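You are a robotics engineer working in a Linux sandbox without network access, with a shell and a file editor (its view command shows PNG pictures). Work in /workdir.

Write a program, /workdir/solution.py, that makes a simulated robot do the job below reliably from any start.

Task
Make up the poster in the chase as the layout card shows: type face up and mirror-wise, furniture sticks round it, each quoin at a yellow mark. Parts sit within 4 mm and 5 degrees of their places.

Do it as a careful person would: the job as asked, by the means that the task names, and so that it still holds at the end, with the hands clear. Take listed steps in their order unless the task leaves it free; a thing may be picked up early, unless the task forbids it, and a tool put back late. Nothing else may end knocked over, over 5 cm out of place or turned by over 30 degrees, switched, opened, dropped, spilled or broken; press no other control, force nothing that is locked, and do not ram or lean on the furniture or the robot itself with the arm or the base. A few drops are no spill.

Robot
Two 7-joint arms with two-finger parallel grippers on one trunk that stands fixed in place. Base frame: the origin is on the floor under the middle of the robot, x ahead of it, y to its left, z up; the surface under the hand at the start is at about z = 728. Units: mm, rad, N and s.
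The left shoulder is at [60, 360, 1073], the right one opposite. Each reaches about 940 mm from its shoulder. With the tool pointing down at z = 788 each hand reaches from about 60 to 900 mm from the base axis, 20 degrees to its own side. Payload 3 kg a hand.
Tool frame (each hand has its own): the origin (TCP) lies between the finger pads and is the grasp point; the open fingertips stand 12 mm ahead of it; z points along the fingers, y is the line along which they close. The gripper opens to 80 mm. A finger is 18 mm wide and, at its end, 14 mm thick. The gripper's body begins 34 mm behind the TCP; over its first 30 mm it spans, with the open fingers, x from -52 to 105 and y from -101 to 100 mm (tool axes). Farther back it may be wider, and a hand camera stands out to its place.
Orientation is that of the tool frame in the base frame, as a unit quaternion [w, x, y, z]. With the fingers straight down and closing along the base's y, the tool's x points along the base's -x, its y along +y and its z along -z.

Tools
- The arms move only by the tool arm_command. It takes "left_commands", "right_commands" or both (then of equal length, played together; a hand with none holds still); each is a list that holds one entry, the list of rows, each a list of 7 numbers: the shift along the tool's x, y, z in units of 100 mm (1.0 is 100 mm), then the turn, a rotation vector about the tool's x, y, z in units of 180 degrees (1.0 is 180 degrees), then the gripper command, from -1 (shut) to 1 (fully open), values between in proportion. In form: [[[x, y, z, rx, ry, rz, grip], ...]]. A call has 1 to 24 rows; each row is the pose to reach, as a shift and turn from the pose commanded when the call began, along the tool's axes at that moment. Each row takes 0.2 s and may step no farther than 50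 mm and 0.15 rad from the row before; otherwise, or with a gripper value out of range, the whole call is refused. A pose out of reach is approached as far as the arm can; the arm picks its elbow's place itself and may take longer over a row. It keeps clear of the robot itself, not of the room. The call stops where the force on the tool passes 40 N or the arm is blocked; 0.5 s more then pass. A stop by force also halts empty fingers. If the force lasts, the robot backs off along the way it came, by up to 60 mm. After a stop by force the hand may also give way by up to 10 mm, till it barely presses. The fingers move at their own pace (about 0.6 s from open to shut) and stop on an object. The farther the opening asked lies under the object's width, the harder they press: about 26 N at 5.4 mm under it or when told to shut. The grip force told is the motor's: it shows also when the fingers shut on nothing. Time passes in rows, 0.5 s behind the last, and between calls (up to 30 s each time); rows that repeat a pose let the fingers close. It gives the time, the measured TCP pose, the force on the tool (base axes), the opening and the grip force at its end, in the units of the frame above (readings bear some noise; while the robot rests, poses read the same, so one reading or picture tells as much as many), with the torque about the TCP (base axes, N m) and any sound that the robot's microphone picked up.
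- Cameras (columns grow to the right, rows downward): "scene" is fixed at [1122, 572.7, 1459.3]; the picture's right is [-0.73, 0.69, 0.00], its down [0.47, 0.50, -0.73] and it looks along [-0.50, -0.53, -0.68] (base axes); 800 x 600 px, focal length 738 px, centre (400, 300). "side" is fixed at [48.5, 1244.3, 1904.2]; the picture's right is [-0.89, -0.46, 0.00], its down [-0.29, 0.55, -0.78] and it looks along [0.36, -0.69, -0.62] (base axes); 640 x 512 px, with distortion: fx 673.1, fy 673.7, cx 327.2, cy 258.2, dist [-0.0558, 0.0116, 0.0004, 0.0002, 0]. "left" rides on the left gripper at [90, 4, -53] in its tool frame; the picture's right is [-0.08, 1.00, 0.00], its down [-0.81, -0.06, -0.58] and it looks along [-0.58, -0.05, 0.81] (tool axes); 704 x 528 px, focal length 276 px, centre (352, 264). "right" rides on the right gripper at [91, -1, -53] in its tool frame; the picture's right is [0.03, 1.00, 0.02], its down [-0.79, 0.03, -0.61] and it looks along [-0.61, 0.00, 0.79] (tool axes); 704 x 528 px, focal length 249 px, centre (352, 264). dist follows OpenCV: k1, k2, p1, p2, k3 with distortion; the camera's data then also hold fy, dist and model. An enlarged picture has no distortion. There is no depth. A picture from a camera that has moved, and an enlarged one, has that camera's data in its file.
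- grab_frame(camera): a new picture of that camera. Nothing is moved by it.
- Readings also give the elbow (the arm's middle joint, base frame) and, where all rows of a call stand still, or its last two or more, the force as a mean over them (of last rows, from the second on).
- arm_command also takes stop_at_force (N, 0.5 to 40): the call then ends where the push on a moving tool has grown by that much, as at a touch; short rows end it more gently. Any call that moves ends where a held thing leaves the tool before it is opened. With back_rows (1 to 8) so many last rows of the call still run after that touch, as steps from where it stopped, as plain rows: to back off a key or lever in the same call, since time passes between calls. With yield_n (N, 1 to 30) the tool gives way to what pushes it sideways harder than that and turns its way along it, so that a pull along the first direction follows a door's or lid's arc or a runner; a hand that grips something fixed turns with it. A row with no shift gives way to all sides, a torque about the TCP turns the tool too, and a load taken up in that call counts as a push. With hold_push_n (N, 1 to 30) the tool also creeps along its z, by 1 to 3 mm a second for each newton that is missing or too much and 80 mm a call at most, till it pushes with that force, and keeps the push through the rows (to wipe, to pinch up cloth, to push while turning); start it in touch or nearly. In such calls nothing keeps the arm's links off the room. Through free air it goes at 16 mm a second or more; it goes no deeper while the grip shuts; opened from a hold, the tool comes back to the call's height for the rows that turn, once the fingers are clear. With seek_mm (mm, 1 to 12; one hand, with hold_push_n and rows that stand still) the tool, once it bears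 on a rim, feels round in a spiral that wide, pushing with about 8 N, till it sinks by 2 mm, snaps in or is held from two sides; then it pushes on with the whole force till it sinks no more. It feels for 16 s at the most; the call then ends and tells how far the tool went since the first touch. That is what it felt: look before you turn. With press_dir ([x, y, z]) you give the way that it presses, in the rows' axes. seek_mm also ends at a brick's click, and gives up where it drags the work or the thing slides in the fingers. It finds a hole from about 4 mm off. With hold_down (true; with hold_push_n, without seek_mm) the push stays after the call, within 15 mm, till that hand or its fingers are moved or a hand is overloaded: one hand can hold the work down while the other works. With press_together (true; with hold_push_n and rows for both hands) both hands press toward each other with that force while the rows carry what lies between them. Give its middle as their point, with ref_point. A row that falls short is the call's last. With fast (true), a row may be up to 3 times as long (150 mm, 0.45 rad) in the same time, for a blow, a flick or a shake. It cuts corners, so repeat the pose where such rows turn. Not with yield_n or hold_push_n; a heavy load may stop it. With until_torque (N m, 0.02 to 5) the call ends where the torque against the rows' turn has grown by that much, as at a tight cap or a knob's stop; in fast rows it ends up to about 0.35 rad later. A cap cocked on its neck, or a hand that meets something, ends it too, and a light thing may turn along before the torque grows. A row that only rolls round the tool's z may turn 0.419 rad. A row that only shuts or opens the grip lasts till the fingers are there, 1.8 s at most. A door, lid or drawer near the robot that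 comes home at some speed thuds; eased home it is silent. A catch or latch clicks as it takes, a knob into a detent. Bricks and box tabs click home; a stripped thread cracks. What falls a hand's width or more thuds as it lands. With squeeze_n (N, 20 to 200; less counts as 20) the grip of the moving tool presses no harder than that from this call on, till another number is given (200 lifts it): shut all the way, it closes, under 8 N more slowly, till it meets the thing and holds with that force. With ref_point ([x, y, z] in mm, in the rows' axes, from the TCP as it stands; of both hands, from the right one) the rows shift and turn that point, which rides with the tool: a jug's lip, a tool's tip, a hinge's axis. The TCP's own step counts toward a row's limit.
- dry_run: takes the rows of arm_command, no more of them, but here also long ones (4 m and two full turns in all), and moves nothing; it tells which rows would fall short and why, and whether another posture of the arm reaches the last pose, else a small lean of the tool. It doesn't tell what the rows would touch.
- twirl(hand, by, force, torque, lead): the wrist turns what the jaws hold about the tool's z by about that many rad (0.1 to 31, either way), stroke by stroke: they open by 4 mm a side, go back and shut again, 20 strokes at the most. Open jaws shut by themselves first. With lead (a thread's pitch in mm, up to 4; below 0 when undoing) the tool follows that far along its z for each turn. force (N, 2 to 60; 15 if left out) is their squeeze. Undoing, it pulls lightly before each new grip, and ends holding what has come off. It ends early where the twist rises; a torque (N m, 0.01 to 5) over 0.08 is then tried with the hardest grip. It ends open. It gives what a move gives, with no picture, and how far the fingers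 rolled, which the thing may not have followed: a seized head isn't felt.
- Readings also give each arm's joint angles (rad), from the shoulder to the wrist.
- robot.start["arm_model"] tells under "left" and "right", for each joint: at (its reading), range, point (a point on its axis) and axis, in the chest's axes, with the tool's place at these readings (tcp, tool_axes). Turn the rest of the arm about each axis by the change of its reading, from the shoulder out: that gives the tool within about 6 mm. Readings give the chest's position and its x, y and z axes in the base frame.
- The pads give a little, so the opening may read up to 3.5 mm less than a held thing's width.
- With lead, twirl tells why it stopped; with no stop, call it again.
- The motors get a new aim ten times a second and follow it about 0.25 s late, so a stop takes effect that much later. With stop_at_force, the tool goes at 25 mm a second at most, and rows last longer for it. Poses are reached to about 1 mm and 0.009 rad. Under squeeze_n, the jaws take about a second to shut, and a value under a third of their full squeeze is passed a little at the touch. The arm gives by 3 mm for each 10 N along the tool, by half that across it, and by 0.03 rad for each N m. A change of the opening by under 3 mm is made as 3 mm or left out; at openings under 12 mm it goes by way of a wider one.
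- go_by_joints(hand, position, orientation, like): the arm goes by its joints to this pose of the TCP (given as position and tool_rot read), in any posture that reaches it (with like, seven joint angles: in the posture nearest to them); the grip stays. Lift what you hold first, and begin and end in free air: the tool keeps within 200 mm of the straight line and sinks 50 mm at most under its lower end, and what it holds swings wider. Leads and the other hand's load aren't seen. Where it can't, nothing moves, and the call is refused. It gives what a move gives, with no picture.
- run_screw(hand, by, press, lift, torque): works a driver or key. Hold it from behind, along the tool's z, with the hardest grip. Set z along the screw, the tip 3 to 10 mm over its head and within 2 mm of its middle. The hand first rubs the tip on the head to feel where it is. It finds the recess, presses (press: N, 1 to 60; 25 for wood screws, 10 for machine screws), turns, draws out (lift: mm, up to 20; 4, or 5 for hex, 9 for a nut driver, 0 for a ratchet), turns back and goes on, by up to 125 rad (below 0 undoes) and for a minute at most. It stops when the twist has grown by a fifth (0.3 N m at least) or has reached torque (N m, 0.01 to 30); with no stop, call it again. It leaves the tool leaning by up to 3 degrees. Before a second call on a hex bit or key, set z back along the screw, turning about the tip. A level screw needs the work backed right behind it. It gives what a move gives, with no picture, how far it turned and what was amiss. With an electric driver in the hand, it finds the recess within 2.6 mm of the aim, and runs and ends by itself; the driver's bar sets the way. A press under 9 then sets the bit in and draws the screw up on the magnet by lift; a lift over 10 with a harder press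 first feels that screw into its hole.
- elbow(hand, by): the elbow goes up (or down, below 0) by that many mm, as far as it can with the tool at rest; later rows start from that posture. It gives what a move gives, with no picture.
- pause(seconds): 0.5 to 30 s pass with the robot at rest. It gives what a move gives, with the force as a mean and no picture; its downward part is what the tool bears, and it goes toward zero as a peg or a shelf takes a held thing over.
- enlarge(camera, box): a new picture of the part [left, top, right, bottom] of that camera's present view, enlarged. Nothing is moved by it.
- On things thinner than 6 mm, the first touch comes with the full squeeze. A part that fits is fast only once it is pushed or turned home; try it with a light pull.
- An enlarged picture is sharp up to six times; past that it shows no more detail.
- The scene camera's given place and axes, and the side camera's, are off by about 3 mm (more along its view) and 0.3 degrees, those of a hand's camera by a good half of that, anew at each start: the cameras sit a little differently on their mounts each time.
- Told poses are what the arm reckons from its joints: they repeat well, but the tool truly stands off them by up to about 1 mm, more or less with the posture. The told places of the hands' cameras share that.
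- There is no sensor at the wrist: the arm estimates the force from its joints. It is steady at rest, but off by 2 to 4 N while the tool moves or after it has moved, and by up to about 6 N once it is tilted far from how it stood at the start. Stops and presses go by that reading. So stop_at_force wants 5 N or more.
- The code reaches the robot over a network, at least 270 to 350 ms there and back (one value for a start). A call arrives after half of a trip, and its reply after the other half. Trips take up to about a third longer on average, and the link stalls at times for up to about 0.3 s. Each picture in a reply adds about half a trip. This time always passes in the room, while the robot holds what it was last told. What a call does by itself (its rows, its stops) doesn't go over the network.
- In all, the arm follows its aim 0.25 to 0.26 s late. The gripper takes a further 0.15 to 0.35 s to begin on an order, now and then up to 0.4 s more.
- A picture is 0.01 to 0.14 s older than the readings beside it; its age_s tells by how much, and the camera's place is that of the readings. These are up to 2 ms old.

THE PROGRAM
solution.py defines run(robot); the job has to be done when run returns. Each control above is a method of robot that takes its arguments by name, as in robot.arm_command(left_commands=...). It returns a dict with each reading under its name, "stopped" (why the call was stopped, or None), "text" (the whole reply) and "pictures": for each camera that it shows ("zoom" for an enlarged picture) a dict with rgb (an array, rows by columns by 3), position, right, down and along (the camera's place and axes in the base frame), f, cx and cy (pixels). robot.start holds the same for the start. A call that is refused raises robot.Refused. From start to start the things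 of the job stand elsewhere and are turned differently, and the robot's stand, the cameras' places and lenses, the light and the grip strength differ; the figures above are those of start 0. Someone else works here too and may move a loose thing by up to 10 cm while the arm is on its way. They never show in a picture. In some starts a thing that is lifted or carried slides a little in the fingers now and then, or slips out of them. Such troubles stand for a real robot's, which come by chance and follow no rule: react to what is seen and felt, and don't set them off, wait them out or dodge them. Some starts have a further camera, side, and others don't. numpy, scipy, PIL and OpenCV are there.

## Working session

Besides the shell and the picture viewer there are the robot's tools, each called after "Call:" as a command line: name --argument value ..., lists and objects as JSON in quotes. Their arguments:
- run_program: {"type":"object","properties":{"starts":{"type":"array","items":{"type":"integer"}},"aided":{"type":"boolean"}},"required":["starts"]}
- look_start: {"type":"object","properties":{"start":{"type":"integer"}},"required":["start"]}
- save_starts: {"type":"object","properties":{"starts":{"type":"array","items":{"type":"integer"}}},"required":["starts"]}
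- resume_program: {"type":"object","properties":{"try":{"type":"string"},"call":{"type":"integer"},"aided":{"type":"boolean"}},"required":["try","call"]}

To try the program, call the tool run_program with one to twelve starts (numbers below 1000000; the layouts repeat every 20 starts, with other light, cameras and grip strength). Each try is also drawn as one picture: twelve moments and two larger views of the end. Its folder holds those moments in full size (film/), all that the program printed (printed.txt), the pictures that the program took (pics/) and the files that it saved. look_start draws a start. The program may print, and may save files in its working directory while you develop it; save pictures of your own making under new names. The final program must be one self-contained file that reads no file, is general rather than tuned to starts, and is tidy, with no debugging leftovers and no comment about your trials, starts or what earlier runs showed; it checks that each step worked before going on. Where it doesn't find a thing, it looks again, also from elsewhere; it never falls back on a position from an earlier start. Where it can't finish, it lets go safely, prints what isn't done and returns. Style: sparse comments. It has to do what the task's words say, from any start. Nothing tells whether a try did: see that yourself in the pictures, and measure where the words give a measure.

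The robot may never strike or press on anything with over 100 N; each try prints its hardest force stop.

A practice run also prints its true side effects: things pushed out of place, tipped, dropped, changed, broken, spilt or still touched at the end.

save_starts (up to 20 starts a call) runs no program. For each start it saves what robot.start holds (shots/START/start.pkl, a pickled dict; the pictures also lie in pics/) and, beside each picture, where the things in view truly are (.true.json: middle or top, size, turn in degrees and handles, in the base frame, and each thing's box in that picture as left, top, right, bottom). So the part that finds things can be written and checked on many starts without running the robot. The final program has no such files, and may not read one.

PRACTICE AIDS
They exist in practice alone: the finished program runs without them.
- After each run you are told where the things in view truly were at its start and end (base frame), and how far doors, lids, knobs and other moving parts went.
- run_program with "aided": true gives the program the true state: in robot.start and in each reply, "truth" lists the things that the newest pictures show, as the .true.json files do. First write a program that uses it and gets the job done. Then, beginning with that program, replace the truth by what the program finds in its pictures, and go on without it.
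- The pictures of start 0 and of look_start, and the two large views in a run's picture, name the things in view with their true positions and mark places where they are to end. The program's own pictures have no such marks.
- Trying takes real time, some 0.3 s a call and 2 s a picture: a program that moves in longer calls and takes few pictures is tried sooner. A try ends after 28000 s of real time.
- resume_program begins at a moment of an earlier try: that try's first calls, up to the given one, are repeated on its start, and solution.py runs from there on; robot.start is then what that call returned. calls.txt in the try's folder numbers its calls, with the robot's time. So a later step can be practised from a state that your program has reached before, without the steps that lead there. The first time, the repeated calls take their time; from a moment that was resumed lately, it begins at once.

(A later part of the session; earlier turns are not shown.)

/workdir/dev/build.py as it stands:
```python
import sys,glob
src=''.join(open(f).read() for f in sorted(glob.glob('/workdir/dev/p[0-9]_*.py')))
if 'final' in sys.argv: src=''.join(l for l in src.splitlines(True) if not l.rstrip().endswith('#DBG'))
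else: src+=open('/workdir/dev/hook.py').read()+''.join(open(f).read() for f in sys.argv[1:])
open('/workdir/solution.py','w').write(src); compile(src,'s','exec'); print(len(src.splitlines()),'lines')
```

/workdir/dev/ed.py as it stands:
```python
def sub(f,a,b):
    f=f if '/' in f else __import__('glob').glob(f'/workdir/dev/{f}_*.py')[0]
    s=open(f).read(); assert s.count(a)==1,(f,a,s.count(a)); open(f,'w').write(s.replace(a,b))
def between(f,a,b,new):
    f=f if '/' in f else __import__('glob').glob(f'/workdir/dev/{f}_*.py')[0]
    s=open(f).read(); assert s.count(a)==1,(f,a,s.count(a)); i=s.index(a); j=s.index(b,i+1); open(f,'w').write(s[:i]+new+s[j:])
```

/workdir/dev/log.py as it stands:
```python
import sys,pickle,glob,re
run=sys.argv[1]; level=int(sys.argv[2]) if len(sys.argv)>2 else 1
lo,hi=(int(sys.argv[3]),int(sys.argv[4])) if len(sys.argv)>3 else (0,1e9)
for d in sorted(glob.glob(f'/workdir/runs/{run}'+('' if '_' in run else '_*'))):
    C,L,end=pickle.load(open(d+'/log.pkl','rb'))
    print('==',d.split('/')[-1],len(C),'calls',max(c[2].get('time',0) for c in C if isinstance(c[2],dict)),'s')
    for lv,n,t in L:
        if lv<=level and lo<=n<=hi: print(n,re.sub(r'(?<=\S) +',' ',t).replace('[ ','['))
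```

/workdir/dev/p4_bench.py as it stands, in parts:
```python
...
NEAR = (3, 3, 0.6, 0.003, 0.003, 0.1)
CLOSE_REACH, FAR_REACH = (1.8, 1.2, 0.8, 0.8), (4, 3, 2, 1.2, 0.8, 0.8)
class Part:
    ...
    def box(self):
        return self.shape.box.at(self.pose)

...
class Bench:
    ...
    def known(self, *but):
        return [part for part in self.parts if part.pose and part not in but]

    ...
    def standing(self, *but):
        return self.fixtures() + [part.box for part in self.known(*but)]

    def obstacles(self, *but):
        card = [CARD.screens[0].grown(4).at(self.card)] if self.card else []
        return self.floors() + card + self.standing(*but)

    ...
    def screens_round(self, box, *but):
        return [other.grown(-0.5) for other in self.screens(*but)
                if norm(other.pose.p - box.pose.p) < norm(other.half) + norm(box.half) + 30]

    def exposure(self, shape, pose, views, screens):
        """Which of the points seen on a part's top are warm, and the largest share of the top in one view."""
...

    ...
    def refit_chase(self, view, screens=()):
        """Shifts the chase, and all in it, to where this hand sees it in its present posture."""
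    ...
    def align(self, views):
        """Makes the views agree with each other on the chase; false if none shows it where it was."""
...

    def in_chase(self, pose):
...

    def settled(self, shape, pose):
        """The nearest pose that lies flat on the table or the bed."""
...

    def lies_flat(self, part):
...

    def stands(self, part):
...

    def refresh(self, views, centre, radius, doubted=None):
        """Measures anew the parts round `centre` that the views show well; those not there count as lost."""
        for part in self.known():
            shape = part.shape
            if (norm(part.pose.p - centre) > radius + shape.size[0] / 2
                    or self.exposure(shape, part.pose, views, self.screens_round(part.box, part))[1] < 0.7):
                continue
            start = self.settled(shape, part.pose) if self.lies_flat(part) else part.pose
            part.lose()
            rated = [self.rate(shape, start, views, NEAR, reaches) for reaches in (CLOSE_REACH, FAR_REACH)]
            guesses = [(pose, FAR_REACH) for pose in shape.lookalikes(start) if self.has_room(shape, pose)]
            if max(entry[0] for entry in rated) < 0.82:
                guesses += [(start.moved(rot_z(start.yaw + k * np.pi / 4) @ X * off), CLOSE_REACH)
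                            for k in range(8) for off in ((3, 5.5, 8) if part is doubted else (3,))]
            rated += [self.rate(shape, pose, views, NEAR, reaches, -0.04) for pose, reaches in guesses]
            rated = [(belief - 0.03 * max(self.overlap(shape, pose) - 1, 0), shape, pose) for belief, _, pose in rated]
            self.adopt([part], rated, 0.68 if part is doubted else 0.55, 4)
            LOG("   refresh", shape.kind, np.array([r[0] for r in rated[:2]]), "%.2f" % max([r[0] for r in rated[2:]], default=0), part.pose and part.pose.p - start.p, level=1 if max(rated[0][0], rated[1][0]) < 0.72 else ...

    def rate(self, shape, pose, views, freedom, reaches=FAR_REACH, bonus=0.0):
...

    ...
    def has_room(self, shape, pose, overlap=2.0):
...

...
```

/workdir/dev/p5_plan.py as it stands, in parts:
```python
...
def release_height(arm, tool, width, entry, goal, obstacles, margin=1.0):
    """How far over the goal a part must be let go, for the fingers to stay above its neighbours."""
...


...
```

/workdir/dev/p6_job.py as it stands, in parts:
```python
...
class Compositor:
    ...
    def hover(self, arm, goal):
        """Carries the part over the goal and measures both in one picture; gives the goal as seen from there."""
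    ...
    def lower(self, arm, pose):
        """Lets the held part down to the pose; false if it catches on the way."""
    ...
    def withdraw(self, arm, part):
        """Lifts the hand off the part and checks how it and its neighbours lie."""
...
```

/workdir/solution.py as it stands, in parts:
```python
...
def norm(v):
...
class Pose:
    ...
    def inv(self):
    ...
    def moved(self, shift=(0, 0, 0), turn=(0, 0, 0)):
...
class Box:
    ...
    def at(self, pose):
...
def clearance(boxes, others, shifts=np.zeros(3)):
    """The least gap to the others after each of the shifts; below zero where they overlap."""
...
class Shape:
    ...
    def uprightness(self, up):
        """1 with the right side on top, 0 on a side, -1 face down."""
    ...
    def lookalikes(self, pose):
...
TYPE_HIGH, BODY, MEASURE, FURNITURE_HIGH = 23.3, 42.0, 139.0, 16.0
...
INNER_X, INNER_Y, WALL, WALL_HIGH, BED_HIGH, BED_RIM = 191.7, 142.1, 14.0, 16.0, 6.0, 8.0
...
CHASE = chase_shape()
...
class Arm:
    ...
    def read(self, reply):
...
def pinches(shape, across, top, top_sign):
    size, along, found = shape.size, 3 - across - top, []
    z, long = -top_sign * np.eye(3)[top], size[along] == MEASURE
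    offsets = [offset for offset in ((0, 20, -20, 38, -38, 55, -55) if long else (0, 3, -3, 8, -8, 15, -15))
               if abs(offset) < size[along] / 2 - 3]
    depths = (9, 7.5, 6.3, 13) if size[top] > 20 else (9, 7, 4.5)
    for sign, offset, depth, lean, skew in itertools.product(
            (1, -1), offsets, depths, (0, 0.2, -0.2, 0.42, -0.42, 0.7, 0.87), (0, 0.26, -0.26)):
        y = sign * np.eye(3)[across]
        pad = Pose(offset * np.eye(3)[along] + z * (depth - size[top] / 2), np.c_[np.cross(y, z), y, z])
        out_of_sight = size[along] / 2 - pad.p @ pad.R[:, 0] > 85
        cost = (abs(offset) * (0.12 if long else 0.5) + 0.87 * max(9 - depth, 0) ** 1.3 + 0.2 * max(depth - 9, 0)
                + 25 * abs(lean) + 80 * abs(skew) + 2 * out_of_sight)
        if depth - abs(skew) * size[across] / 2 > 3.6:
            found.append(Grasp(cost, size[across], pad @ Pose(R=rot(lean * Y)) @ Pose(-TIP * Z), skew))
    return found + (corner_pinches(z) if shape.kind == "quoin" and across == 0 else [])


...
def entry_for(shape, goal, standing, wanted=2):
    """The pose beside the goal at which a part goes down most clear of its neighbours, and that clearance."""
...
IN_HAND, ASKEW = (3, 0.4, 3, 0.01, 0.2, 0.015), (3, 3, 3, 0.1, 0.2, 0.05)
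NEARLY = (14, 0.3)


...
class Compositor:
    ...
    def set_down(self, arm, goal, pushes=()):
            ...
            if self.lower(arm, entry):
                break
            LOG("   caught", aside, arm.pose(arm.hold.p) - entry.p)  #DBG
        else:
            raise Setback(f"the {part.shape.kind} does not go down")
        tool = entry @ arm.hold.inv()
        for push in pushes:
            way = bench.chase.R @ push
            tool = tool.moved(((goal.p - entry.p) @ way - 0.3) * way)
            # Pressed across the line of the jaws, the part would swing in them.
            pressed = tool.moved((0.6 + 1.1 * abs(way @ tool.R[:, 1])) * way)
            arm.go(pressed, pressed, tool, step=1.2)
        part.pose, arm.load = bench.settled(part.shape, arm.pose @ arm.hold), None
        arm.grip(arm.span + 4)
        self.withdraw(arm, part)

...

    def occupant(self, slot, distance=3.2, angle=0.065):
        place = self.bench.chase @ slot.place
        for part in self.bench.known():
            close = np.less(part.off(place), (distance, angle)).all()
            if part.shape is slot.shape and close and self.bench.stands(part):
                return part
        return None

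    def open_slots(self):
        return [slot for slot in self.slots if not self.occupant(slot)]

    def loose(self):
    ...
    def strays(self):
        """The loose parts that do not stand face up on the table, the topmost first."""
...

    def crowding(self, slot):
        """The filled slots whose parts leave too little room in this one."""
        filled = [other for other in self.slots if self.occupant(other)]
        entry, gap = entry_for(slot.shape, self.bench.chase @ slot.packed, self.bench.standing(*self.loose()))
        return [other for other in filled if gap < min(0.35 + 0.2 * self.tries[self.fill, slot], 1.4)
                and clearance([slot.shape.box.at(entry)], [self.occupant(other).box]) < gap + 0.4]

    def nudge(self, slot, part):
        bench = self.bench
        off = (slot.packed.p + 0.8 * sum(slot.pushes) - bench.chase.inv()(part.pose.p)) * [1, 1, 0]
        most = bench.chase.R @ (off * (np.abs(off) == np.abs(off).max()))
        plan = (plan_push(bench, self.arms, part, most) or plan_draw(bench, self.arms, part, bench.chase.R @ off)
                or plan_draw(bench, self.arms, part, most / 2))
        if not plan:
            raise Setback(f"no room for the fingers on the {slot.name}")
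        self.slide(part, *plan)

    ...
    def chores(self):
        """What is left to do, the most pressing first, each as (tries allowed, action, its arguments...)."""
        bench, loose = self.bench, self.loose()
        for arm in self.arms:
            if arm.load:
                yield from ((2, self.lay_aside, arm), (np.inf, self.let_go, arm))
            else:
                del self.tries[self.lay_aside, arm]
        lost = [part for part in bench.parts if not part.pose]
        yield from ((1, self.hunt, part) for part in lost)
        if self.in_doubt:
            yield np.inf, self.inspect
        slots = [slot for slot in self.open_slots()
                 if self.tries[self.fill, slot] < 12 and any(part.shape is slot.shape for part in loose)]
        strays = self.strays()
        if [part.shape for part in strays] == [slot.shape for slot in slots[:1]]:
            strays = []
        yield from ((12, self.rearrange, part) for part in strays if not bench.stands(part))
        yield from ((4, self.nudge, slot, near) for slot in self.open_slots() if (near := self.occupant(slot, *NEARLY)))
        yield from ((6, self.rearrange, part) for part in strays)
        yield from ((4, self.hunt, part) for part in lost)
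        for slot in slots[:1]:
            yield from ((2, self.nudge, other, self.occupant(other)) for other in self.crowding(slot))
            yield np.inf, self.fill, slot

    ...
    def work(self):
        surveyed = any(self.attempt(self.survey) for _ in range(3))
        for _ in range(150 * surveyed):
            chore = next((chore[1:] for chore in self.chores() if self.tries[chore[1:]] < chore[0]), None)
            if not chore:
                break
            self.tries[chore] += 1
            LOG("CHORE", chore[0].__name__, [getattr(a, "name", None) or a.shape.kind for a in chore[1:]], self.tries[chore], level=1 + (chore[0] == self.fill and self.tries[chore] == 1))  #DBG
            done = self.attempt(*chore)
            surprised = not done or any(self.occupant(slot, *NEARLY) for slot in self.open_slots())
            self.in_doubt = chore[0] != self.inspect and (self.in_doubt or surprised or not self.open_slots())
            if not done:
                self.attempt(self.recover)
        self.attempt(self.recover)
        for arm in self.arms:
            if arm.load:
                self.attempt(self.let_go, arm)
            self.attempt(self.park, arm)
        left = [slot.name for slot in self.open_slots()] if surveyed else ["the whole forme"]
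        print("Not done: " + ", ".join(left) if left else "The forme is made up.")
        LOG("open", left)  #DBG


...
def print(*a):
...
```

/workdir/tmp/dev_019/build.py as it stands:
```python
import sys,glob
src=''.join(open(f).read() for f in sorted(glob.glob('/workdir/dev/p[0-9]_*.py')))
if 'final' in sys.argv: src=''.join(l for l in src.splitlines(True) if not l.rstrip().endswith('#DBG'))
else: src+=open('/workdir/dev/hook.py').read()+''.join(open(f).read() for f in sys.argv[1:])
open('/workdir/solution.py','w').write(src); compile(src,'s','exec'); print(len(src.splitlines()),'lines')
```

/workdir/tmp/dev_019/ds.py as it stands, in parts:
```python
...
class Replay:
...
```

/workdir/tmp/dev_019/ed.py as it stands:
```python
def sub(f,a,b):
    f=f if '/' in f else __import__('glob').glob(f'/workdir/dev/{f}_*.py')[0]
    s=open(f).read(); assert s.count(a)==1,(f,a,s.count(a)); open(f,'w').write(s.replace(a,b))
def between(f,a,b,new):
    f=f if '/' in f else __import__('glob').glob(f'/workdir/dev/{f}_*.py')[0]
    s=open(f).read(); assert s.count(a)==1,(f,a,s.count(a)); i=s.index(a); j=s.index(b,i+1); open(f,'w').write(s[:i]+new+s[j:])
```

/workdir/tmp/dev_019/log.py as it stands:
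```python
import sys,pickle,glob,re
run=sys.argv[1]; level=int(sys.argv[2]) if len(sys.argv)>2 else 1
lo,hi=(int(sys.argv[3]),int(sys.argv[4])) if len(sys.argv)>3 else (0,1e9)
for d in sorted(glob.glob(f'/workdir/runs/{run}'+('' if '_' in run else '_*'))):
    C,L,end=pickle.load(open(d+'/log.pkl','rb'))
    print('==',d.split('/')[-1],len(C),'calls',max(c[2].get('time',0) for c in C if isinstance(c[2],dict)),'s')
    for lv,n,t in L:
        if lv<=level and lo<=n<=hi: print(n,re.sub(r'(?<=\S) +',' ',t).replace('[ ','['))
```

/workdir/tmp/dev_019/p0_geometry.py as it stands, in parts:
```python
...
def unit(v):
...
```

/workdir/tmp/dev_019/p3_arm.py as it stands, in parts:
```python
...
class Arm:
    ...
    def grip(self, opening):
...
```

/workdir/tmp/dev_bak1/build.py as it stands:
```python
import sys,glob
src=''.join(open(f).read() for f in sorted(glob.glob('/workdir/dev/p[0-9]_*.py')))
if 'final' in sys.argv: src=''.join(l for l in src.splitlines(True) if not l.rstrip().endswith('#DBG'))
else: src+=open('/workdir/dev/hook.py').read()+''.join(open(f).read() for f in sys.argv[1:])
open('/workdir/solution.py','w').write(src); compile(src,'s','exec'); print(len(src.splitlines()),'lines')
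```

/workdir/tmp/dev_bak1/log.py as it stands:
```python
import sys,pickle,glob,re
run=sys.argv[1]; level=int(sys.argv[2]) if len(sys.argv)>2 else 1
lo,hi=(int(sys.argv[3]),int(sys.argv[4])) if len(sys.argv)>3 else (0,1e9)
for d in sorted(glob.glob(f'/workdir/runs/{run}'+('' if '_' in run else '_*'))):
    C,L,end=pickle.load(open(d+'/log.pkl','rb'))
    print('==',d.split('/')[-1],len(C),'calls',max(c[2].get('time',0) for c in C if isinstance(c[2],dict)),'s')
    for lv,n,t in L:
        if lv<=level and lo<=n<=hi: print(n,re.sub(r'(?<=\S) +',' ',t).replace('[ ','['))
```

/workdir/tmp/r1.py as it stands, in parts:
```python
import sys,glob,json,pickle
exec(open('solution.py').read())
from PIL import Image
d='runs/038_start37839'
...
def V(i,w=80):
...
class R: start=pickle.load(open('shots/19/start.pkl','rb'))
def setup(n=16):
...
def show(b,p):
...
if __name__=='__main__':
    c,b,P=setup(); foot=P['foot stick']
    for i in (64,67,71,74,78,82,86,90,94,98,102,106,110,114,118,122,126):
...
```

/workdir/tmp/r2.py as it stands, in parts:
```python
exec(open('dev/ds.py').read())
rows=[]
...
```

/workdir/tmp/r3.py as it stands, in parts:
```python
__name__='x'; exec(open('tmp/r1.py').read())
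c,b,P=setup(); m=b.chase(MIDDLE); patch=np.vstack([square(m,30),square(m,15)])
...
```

```bash
cd /workdir && cp tmp/solution_037.py solution.py && mkdir -p tmp/bak37 && cp dev/p*.py tmp/bak37/ && sed -n '/def refresh/,/def rate/p' dev/p4_bench.py && sed -n 60,80p dev/ds.py && cat tmp/both.sh && python3 - <<'EOF'
exec(open('/workdir/dev/ed.py').read())
sub('p4','''    def refresh(self, views''','''    def perched(self, part):
        return part.shape.long and not self.lies_flat(part) and part.shape.uprightness(part.pose.R[2]) > 0.98

    def perches(self, shape, pose):
        """The poses of a stick with one end on top of what lies next to that end."""
        ends = [end for end in (pose.R @ X, pose.R @ -X)
                if shape.long and abs(end[2]) < 0.01 and not self.has_room(shape, pose.moved(6 * end))]
        return [pose.moved(end + WALL_HIGH / 2 * Z, np.cross(end, Z) * WALL_HIGH / MEASURE) for end in ends]

    def refresh(self, views''')
sub('p4','''            guesses = [(pose, FAR_REACH) for pose in shape.lookalikes(start) if self.has_room(shape, pose)]
''','''            guesses = [(pose, FAR_REACH) for pose in shape.lookalikes(start) + self.perches(shape, start)
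                       if self.has_room(shape, pose)]
''')
sub('p5','''    offsets = [offset for offset in ((0, 20, -20, 38, -38, 55, -55) if long else (0, 3, -3, 8, -8, 15, -15))
''','''    offsets = [offset for offset in ((0, 20, -20, 38, -38, 55, -55, 62, -62) if long else (0, 3, -3, 8, -8, 15, -15))
''')
sub('p5','''+ 80 * abs(skew) + 2 * out_of_sight)''','''+ 80 * abs(skew) + 2 * out_of_sight + 8 * (abs(offset) > 60))''')
sub('p6','''            tool = tool.moved(((goal.p - entry.p) @ way - 0.3) * way)
''','''            # A raised end lunges as it falls, and must not come down on its neighbour.
            short = 0.3 + 25 * max(-np.sign(rest.R[2, 2]) * rest.R[:, 2] @ way, 0)
            tool = tool.moved(((goal.p - entry.p) @ way - short) * way)
''')
sub('p6','''NEARLY = (14, 0.3)
''','')
between('p6','''    def occupant(self''','''    def open_slots''','''    def parts_at(self, slot, distance, angle):
        return [part for part in self.bench.known() if part.shape is slot.shape
                and np.less(part.off(self.bench.chase @ slot.place), (distance, angle)).all()]

    def occupant(self, slot):
        return next(filter(self.bench.stands, self.parts_at(slot, 3.2, 0.065)), None)

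    def near_misses(self):
        return [(slot, part) for slot in self.open_slots() for part in self.parts_at(slot, 14, 0.3)
                if self.bench.stands(part) or self.bench.perched(part)]

''')
between('p6','''    def crowding(self''','''        most = bench.chase.R''','''    def crowding(self, slot):
        """The filled slots whose parts leave too little room in this one, and less than they could."""
        bench, filled = self.bench, [other for other in self.slots if self.occupant(other)]
        entry, gap = entry_for(slot.shape, bench.chase @ slot.packed, bench.standing(*self.loose()))
        _, most = entry_for(slot.shape, slot.packed, CHASE.blocks + [o.shape.box.at(o.packed) for o in filled])
        return [other for other in filled if gap < min(0.35 + 0.2 * self.tries[self.fill, slot], 1.4, most - 0.2)
                and clearance([slot.shape.box.at(entry)], [self.occupant(other).box]) < gap + 0.4]

    def nudge(self, slot, part):
        bench, pose = self.bench, self.bench.chase.inv() @ part.pose
        beyond = -2 * np.sign(pose.R[2, 0]) * pose.R[:, 0] if bench.perched(part) else 0.8 * sum(slot.pushes)
        off = (slot.packed.p + beyond - pose.p) * [1, 1, 0]
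''')
sub('p6','''        yield from ((4, self.nudge, slot, near) for slot in self.open_slots() if (near := self.occupant(slot, *NEARLY)))
''','''        yield from ((4, self.nudge, *miss) for miss in self.near_misses())
''')
sub('p6','''        yield from ((12, self.rearrange, part) for part in strays if not bench.stands(part))
''','''        yield from ((2, self.nudge, slot, part) for slot, part in self.near_misses() if bench.perched(part))
        yield from ((12, self.rearrange, part) for part in strays if not bench.stands(part))
''')
sub('p6','''            surprised = not done or any(self.occupant(slot, *NEARLY) for slot in self.open_slots())
''','''            surprised = not done or any(self.near_misses())
''')
EOF
grep -n NEARLY dev/p*.py; awk 'length>120 && !/#DBG$/' dev/p*.py
```

```text
    def refresh(self, views, centre, radius, doubted=None):
        """Measures anew the parts round `centre` that the views show well; those not there count as lost."""
        for part in self.known():
            shape = part.shape
            if (norm(part.pose.p - centre) > radius + shape.size[0] / 2
                    or self.exposure(shape, part.pose, views, self.screens_round(part.box, part))[1] < 0.7):
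                continue
            start = self.settled(shape, part.pose) if self.lies_flat(part) else part.pose
            part.lose()
            rated = [self.rate(shape, start, views, NEAR, reaches) for reaches in (CLOSE_REACH, FAR_REACH)]
            guesses = [(pose, FAR_REACH) for pose in shape.lookalikes(start) if self.has_room(shape, pose)]
            if max(entry[0] for entry in rated) < 0.82:
                guesses += [(start.moved(rot_z(start.yaw + k * np.pi / 4) @ X * off), CLOSE_REACH)
                            for k in range(8) for off in ((3, 5.5, 8) if part is doubted else (3,))]
            rated += [self.rate(shape, pose, views, NEAR, reaches, -0.04) for pose, reaches in guesses]
            rated = [(belief - 0.03 * max(self.overlap(shape, pose) - 1, 0), shape, pose) for belief, _, pose in rated]
            self.adopt([part], rated, 0.68 if part is doubted else 0.55, 4)
            LOG("   refresh", shape.kind, np.array([r[0] for r in rated[:2]]), "%.2f" % max([r[0] for r in rated[2:]], default=0), part.pose and part.pose.p - start.p, level=1 if max(rated[0][0], rated[1][0]) < 0.72 else 3)  #DBG

    def rate(self, shape, pose, views, freedom, reaches=FAR_REACH, bonus=0.0):
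    def keep(self,*a,**k): v=look(self,*a,**k); views[R.n]=v; [views.pop(m) for m in list(views) if m<R.n-40]; v.hand=self.name; v.truth=R.C[R.n][2].get('truth'); return v
    ns['Arm'].look=keep
    job=ns['Compositor'](R)
    try: job.work()
    except Done as e:
        if str(e)!='end': print(e)
    except ns['Setback'] as e: print('gave up',e)
    return job,views,ns
def bright(im): return (255*(im/255.)**.7).astype(np.uint8)
def cases(pattern='*',what=None):
    for f in sorted(glob.glob(f'/workdir/tmp/set_{pattern}.pkl')):
        for d in pickle.load(open(f,'rb')):
            if what in (None,d['what']): yield d
def restore(d):
    Q=lambda p: p and Pose(*p)
    b=Bench(); b.chase,b.card,b.table,b.ground=Q(d['chase']),Q(d['card']),d['table'],d['ground']
    for p,(a,l) in zip(b.parts,d['parts']): p.pose,p.last_seen,p.leads=Q(a),Q(l),[Q(l)]*bool(l)
    views=[View(np.ascontiguousarray(cv2.imread(m['file'])[:,:,::-1]),Q(m['camera']),m['f'],m['centre'],[Box(Q(p),h) for p,h in m['screens']],m['grey']) for m in d['views']]
    return b,views,sum((m['truth'] or [] for m in d['views']),[])
def err(part,T):
    ts=[t for t in T if kind(t['name'])==part.shape.kind]
f=$1; shift
export OMP_NUM_THREADS=1 OPENBLAS_NUM_THREADS=1
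python3 $f 0 "$@" > /tmp/o0.txt 2>&1 & python3 $f 1 "$@" > /tmp/o1.txt 2>&1; wait; cat /tmp/o0.txt /tmp/o1.txt | sort -n
```

```bash
cd /workdir && python3 - <<'EOF'
exec(open('/workdir/dev/ed.py').read())
between('p4','''    def perches(self''','''    def refresh''','''    def perches(self, shape, pose):
        """For a stick that lies flat, the poses with one end on top of what is next to it; else the flat pose."""
        if abs(pose.R[2, 0]) > 0.01:
            return [self.settled(shape, pose)]
        return [pose.moved(end + WALL_HIGH / 2 * Z, np.cross(end, Z) * WALL_HIGH / MEASURE)
                for end in (pose.R @ X, pose.R @ -X) if not self.has_room(shape, pose.moved(6 * end))]

''')
sub('p4','''            guesses = [(pose, FAR_REACH) for pose in shape.lookalikes(start) + self.perches(shape, start)
                       if self.has_room(shape, pose)]
''','''            others = shape.lookalikes(start) + (self.perches(shape, start) if shape.long else [])
            guesses = [(pose, FAR_REACH) for pose in others if self.has_room(shape, pose)]
''')
sub('p6','''        return [(slot, part) for slot in self.open_slots() for part in self.parts_at(slot, 14, 0.3)
                if self.bench.stands(part) or self.bench.perched(part)]
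''','''        return {part: slot for slot in self.open_slots() for part in self.parts_at(slot, 14, 0.3)
                if self.bench.stands(part) or self.bench.perched(part)}
''')
between('p6','''        yield from ((2, self.nudge, slot, part) for''','''        yield from ((6, self.rearrange''','''        yield from ((12, self.rearrange, part) for part in strays if not bench.stands(part) and part not in misses)
        yield from ((4, self.nudge, slot, part) for part, slot in misses.items())
''')
sub('p6','''        strays = self.strays()
        if [part''','''        strays, misses = self.strays(), self.near_misses()
        if [part''')
EOF
cat > tmp/r4.py <<'EOF'
exec(open('dev/ds.py').read())
k=int(sys.argv[1])
src=open('dev/p4_bench.py').read()
runs=[d[5:-8] for d in sorted(glob.glob('runs/0[23]*/log.pkl')) if d[5:8] in('026','027','031','033')][k::2]
for run in runs:
    ns={}
    exec(compile(open(f'runs/{run}/solution.py').read().split('# ======== development hook')[0],'sol','exec'),ns); R=Replay(run); ns['LOG']=lambda *a,**k:0
    old=ns['Bench'].refresh; out=[]
    def refresh(b,views,centre,radius,doubted=None):
        old(b,views,centre,radius,doubted)
        for part in b.known():
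            s=part.shape
            if not s.long or not b.lies_flat(part) or norm(part.pose.p-centre)>radius+70 or b.exposure(s,part.pose,views,b.screens_round(part.box,part))[1]<.7: continue
            keep=part.pose; start=b.settled(s,keep); part.pose=None
            ps=[p for p in Bench.perches(b,s,start) if b.has_room(s,p)]
            if ps:
                flat=max(b.rate(s,start,views,NEAR,r)[0] for r in (CLOSE_REACH,FAR_REACH)); t=max(b.rate(s,p,views,NEAR,FAR_REACH,-.04)[0] for p in ps)
                out.append((round(t-flat,2),s.kind,R.n,len(views),part is doubted,round(flat,2)))
            part.pose=keep
    ns['Bench'].refresh=refresh
    try: ns['Compositor'](R).work()
    except Done as e: pass
    print(run,R.n,len(out),' | '.join(' '.join(map(str,o)) for o in sorted(out,reverse=True)[:3]),flush=True)
EOF
cat > tmp/r5.py <<'EOF'
__name__='x'; exec(open('tmp/r1.py').read().replace("exec(open('solution.py').read())","exec(open('dev/ds.py').read())"))
for n,ids in ((14,[57]),(15,[60]),(16,[63]),(16,[64,65,66]),(16,[131])):
    c,b,P=setup(n); foot=P['foot stick']; vs=[V(i) for i in ids]
    b.align(vs) if len(vs)>1 else b.refit_chase(vs[0])
    if ids==[131]: foot.pose=last
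    LOG=lambda *a,level=1: 'narrow' in a and print(*a)
    b.refresh(vs,foot.pose.p,30,foot); last=foot.pose; print(ids,show(b,foot.pose),[(ch[0],ch[1].__name__) for ch in c.chores()][:4])
EOF
python3 tmp/r5.py; timeout 570 sh tmp/both.sh tmp/r4.py | grep start
```

```text
chase 0.8128069544944414 [451.61  58.27 731.64]
   chase [-0.88 -1.66 -0.29] 0.50Traceback (most recent call last):
  File "/workdir/tmp/r5.py", line 7, in <module>
    b.refresh(vs,foot.pose.p,30,foot); last=foot.pose; print(ids,show(b,foot.pose),[(ch[0],ch[1].__name__) for ch in c.chores()][:4])
    ~~~~~~~~~^^^^^^^^^^^^^^^^^^^^^^^^
  File "/workdir/dev/p4_bench.py", line 142, in refresh
    LOG("   refresh", shape.kind, np.array([r[0] for r in rated[:2]]), "%.2f" % max([r[0] for r in rated[2:]], default=0), part.pose and part.pose.p - start.p, level=1 if max(rated[0][0], rated[1][0]) < 0.72 else 3)  #DBG
    ~~~^^^^^^^^^^^^^^^^^^^^^^^^^^^^^^^^^^^^^^^^^^^^^^^^^^^^^^^^^^^^^^^^^^^^^^^^^^^^^^^^^^^^^^^^^^^^^^^^^^^^^^^^^^^^^^^^^^^^^^^^^^^^^^^^^^^^^^^^^^^^^^^^^^^^^^^^^^^^^^^^^^^^^^^^^^^^^^^^^^^^^^^^^^^^^^^^^^^^^^^^^^^^^^^^
  File "/workdir/tmp/r5.py", line 6, in <lambda>
    LOG=lambda *a,level=1: 'narrow' in a and print(*a)
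                           ^^^^^^^^^^^^^
ValueError: The truth value of an array with more than one element is ambiguous. Use a.any() or a.all()
```

```bash
cd /workdir && sed -i "s/'narrow' in a and/str(a[1])=='narrow' and/" tmp/r5.py && python3 tmp/r5.py; cat /tmp/o0.txt /tmp/o1.txt; pgrep -f r4.py
```

```text
chase 0.8128069544944414 [451.61  58.27 731.64]
   chase [-0.88 -1.66 -0.29] 0.50
   refresh narrow [0.44 0.46] 0.69 [  5.32 -11.73   0.94]
[57] (array([12.9, -0.6,  1. ]), array([0., 0., 1.])) [(1, 'hunt'), (1, 'hunt'), (1, 'hunt'), (1, 'hunt')]
   refresh narrow [0.53 0.61] 0.79 [-0.71  0.27  7.78]
   refresh narrow [0.62 0.92] 0.74 [-0.47 -2.32  0.76]
[60] (array([-0.6, -0.5,  7.8]), array([-0.12,  0.  ,  0.99])) [(1, 'hunt'), (1, 'hunt'), (4, 'nudge'), (4, 'hunt')]
   refresh narrow [0.22 0.17] 0.69 [-0.9  -3.19  8.55]
[63] (array([ 2.4, -2.3,  8.5]), array([-0.11,  0.  ,  0.99])) [(1, 'hunt'), (1, 'hunt'), (1, 'hunt'), (1, 'hunt')]
   refresh narrow [0.38 0.47] 0.80 [-1.12  1.06  7.76]
   refresh narrow [0.75 0.75] 0.72 [-0.34 -1.01  0.71]
[64, 65, 66] (array([-1.5, -0.5,  7.8]), array([-0.11,  0.  ,  0.99])) [(1, 'hunt'), (4, 'nudge'), (4, 'hunt'), (inf, 'fill')]
   refresh narrow [0.57 0.71] 0.70 [ 2.35 -3.56  0.37]
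[131] (array([ 0.4, -1. ,  7.6]), array([-0.11,  0.  ,  0.99])) [(1, 'hunt'), (4, 'nudge'), (4, 'hunt'), (2, 'nudge')]
The forme is made up.
026_start66 378 33 -0.09 wide 191 1 False 0.91 | -0.15 rule 211 1 True 0.81 | -0.2 wide 230 1 False 0.88
Setback: the T has moved
Setback: stopped in row 3 (right hand): the held thing left the tool; the commanded pose is now the measured one
The forme is made up.
026_start68 400 42 0.06 wide 300 1 False 0.73 | -0.06 wide 149 1 False 0.9 | -0.07 wide 282 1 False 0.9
Setback: the wide has moved
Setback: stopped in row 21 (right hand): the held thing left the tool; the commanded pose is now the measured one
Setback: the foot stick is not seen in its place
The forme is made up.
026_start70 403 37 -0.04 wide 321 1 False 0.91 | -0.07 wide 171 1 False 0.91 | -0.08 wide 303 1 False 0.91
Setback: stopped in row 13 (right hand): the held thing left the tool; the commanded pose is now the measured one
Setback: stopped in row 7 (left hand): the held thing left the tool; the commanded pose is now the measured one
Setback: stopped in row 3 (left hand): the held thing left the tool; the commanded pose is now the measured one
Setback: the P has moved
Setback: stopped in row 18 (left hand): the held thing left the tool; the commanded pose is now the measured one
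Setback: stopped in row 10 (left hand): the held thing left the tool; the commanded pose is now the measured one
026_start77 900 78 -0.12 wide 334 1 False 0.91 | -0.12 wide 101 1 True 0.81 | -0.14 wide 198 1 False 0.89
Setback: the I has moved
The forme is made up.
027_start77 389 38 -0.13 wide 172 1 False 0.89 | -0.14 wide 81 1 True 0.87 | -0.15 wide 190 1 False 0.86
Setback: the foot stick is not seen in its place
The forme is made up.
026_start67 423 59 -0.02 rule 195 1 True 0.73 | -0.05 narrow 328 1 True 0.89 | -0.11 rule 393 1 False 0.67
The forme is made up.
026_start69 379 42 0.02 wide 268 1 False 0.81 | -0.09 wide 153 1 False 0.9 | -0.14 narrow 372 1 False 0.83
Setback: the L is not in the fingers
The forme is made up.
026_start75 402 37 -0.04 wide 306 1 False 0.89 | -0.05 wide 153 1 False 0.9 | -0.06 rule 212 1 True 0.77
Setback: the part slipped
The forme is made up.
026_start78 388 42 -0.09 wide 175 1 False 0.88 | -0.14 rule 310 1 False 0.82 | -0.15 wide 61 1 True 0.84
Setback: the I has moved
Setback: stopped in row 6 (right hand): the held thing left the tool; the commanded pose is now the measured one
The forme is made up.
027_start80 436 57 -0.05 wide 310 1 False 0.9 | -0.08 wide 212 1 False 0.91 | -0.1 wide 194 1 False 0.9
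The forme is made up.
027_start82 364 30 -0.07 rule 190 1 True 0.81 | -0.08 wide 171 1 False 0.87 | -0.12 wide 248 1 False 0.83
Setback: the quoin has moved
The forme is made up.
027_start84 399 52 -0.09 wide 174 1 False 0.88 | -0.11 wide 272 1 False 0.93 | -0.11 wide 251 1 False 0.93
```

```bash
cd /workdir && python3 - <<'EOF'
exec(open('/workdir/dev/ed.py').read())
sub('p4','''            others = shape.lookalikes(start) + (self.perches(shape, start) if shape.long else [])
            guesses = [(pose, FAR_REACH) for pose in others if self.has_room(shape, pose)]
            if max(entry[0] for entry in rated) < 0.82:
''','''            others, match = shape.lookalikes(start), max(entry[0] for entry in rated)
            if shape.long and (match < 0.72 or part is doubted or len(views) > 1):
                others += self.perches(shape, start)
            guesses = [(pose, FAR_REACH) for pose in others if self.has_room(shape, pose)]
            if match < 0.82:
''')
EOF
python3 dev/build.py dev/x_resume.py
```

```text
1872 lines
```

Call:
resume_program --try "038_start37839" --call 343 --aided true

```text
start 37839: the program ran to its end; ended at 934 s after 87 calls; force stops 0; side effects: none; picture: runs/042_start37839/film.png
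truly, at the start (base frame, mm): wide furniture stick middle [506.0, -236.0, 735.0], turned -91.0 degrees; wide furniture stick middle [636.0, -299.0, 735.0], turned -98.0 degrees; poster letter t middle [610.0, 205.0, 739.0], turned 110.0 degrees; poster letter n middle [667.0, 342.0, 739.0], turned -129.0 degrees; poster letter i middle [421.0, -280.0, 739.0], turned -3.0 degrees; poster letter r middle [523.0, 340.0, 739.0], turned 90.0 degrees; poster letter p middle [449.0, 351.0, 739.0], turned -106.0 degrees; star ornament middle [448.0, -88.0, 739.0], turned 62.0 degrees; poster letter e middle [651.0, 151.0, 739.0], turned 96.0 degrees; poster letter l middle [730.0, 202.0, 739.0], turned -30.0 degrees; poster letter a middle [497.0, 169.0, 739.0], turned 75.0 degrees; poster letter s middle [559.0, 263.0, 739.0], turned 26.0 degrees; thick brass rule middle [587.0, -292.0, 739.0], turned -109.0 degrees; narrow furniture stick middle [545.0, -297.0, 735.0], turned -105.0 degrees; narrow furniture stick middle [690.0, -325.0, 735.0], turned -77.0 degrees; poster quoin middle [468.0, 242.0, 736.0], turned 66.0 degrees
truly, at the end (base frame, mm): wide furniture stick middle [519.0, 79.0, 741.0], turned 28.0 degrees; wide furniture stick middle [610.0, 36.0, 741.0], turned -62.0 degrees; poster letter t middle [556.0, 70.0, 745.0], turned -62.0 degrees; poster letter n middle [570.0, 43.0, 745.0], turned -62.0 degrees; poster letter i middle [582.0, 21.0, 745.0], turned 118.0 degrees; poster letter r middle [593.0, 0.0, 745.0], turned -62.0 degrees; poster letter p middle [607.0, -27.0, 745.0], turned -62.0 degrees; star ornament middle [512.0, 50.0, 745.0], turned -62.0 degrees; poster letter e middle [524.0, 27.0, 745.0], turned -62.0 degrees; poster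 letter l middle [536.0, 4.0, 745.0], turned -62.0 degrees; poster letter a middle [550.0, -22.0, 745.0], turned -62.0 degrees; poster letter s middle [564.0, -50.0, 745.0], turned -63.0 degrees; thick brass rule middle [560.0, 10.0, 745.0], turned 117.0 degrees; narrow furniture stick middle [515.0, -14.0, 741.0], turned 118.0 degrees; narrow furniture stick middle [591.0, -60.0, 741.0], turned 28.0 degrees; poster quoin middle [502.0, -21.0, 742.0], turned -62.0 degrees
The forme is made up.
```

```bash
cd /workdir && python3 dev/log.py 042_start37839 1 | grep -v "refresh [^nq]" | cut -c1-170 | head -50
```

```text
== 042_start37839 88 calls 933.6 s
30 cal [-0.63 -1.92 -1.43] 0.7831104234178178
38 cal [-1.92 0.02 -1.51] 0.7430260598724034
38 CHORE inspect [] 1
44    refresh narrow [0.49 0.52] 0.82 [-1.25 1.04 7.73]
44 CHORE nudge ['foot stick', 'narrow'] 1
47    slide narrow [1.62 -3.09 0. ] press 0 short 0.7 [0. -0. 0.]
51    refresh narrow [0.47 0.4 ] 0.45 None
51 CHORE hunt ['narrow'] 1
57    found 1 ('0.88', array([515.33, -14.13, 14.23]), array([0., 0., -1.]))
57 CHORE inspect [] 2
79 CHORE inspect [] 3
86 open []
```

```bash
cd /workdir && cat > dev/x_perch.py <<'EOF'

_sd=Compositor.set_down; _seen=set(); _rng=[]
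def _sd2(s,arm,goal,pushes=()):
    b,part=s.bench,arm.load
    if not _rng: _rng.append(np.random.default_rng(int(b.table*100)))
    rng=_rng[0]
    key=tuple((b.chase.inv()(goal.p)//25).tolist())
    if not(part.shape.long and b.in_chase(goal)) or key in _seen: return _sd(s,arm,goal,pushes)
    _seen.add(key); ps=b.perches(part.shape,b.settled(part.shape,goal))
    foot=part.shape.kind=='narrow' and len(pushes)==2
    if not ps or rng.random()<(0.7 if foot else 0.3): return _sd(s,arm,goal,pushes)
    goal=s.hover(arm,goal); ps=b.perches(part.shape,b.settled(part.shape,goal)); p=ps[rng.integers(len(ps))]
    end=unit((p.p-goal.p)*[1,1,0]); side=-sum((b.chase.R@q for q in pushes if abs((b.chase.R@q)@end)<.5),np.zeros(3))
    p=p.moved(end*rng.uniform(2,8)+side*rng.uniform(1.2,3))
    h=release_height(arm,arm.hold.inv(),arm.span,p,p,b.obstacles()); LOG('SABOTAGE',part.shape.kind,b.chase.inv()(goal.p),(p.p-goal.p)@b.chase.R,h)
    s.lower(arm,p.moved((h+1.5)*Z))
    part.pose,arm.load=b.settled(part.shape,goal),None
    arm.grip(arm.span+4); s.withdraw(arm,part)
Compositor.set_down=_sd2
EOF
python3 dev/build.py dev/x_perch.py
```

```text
1868 lines
```

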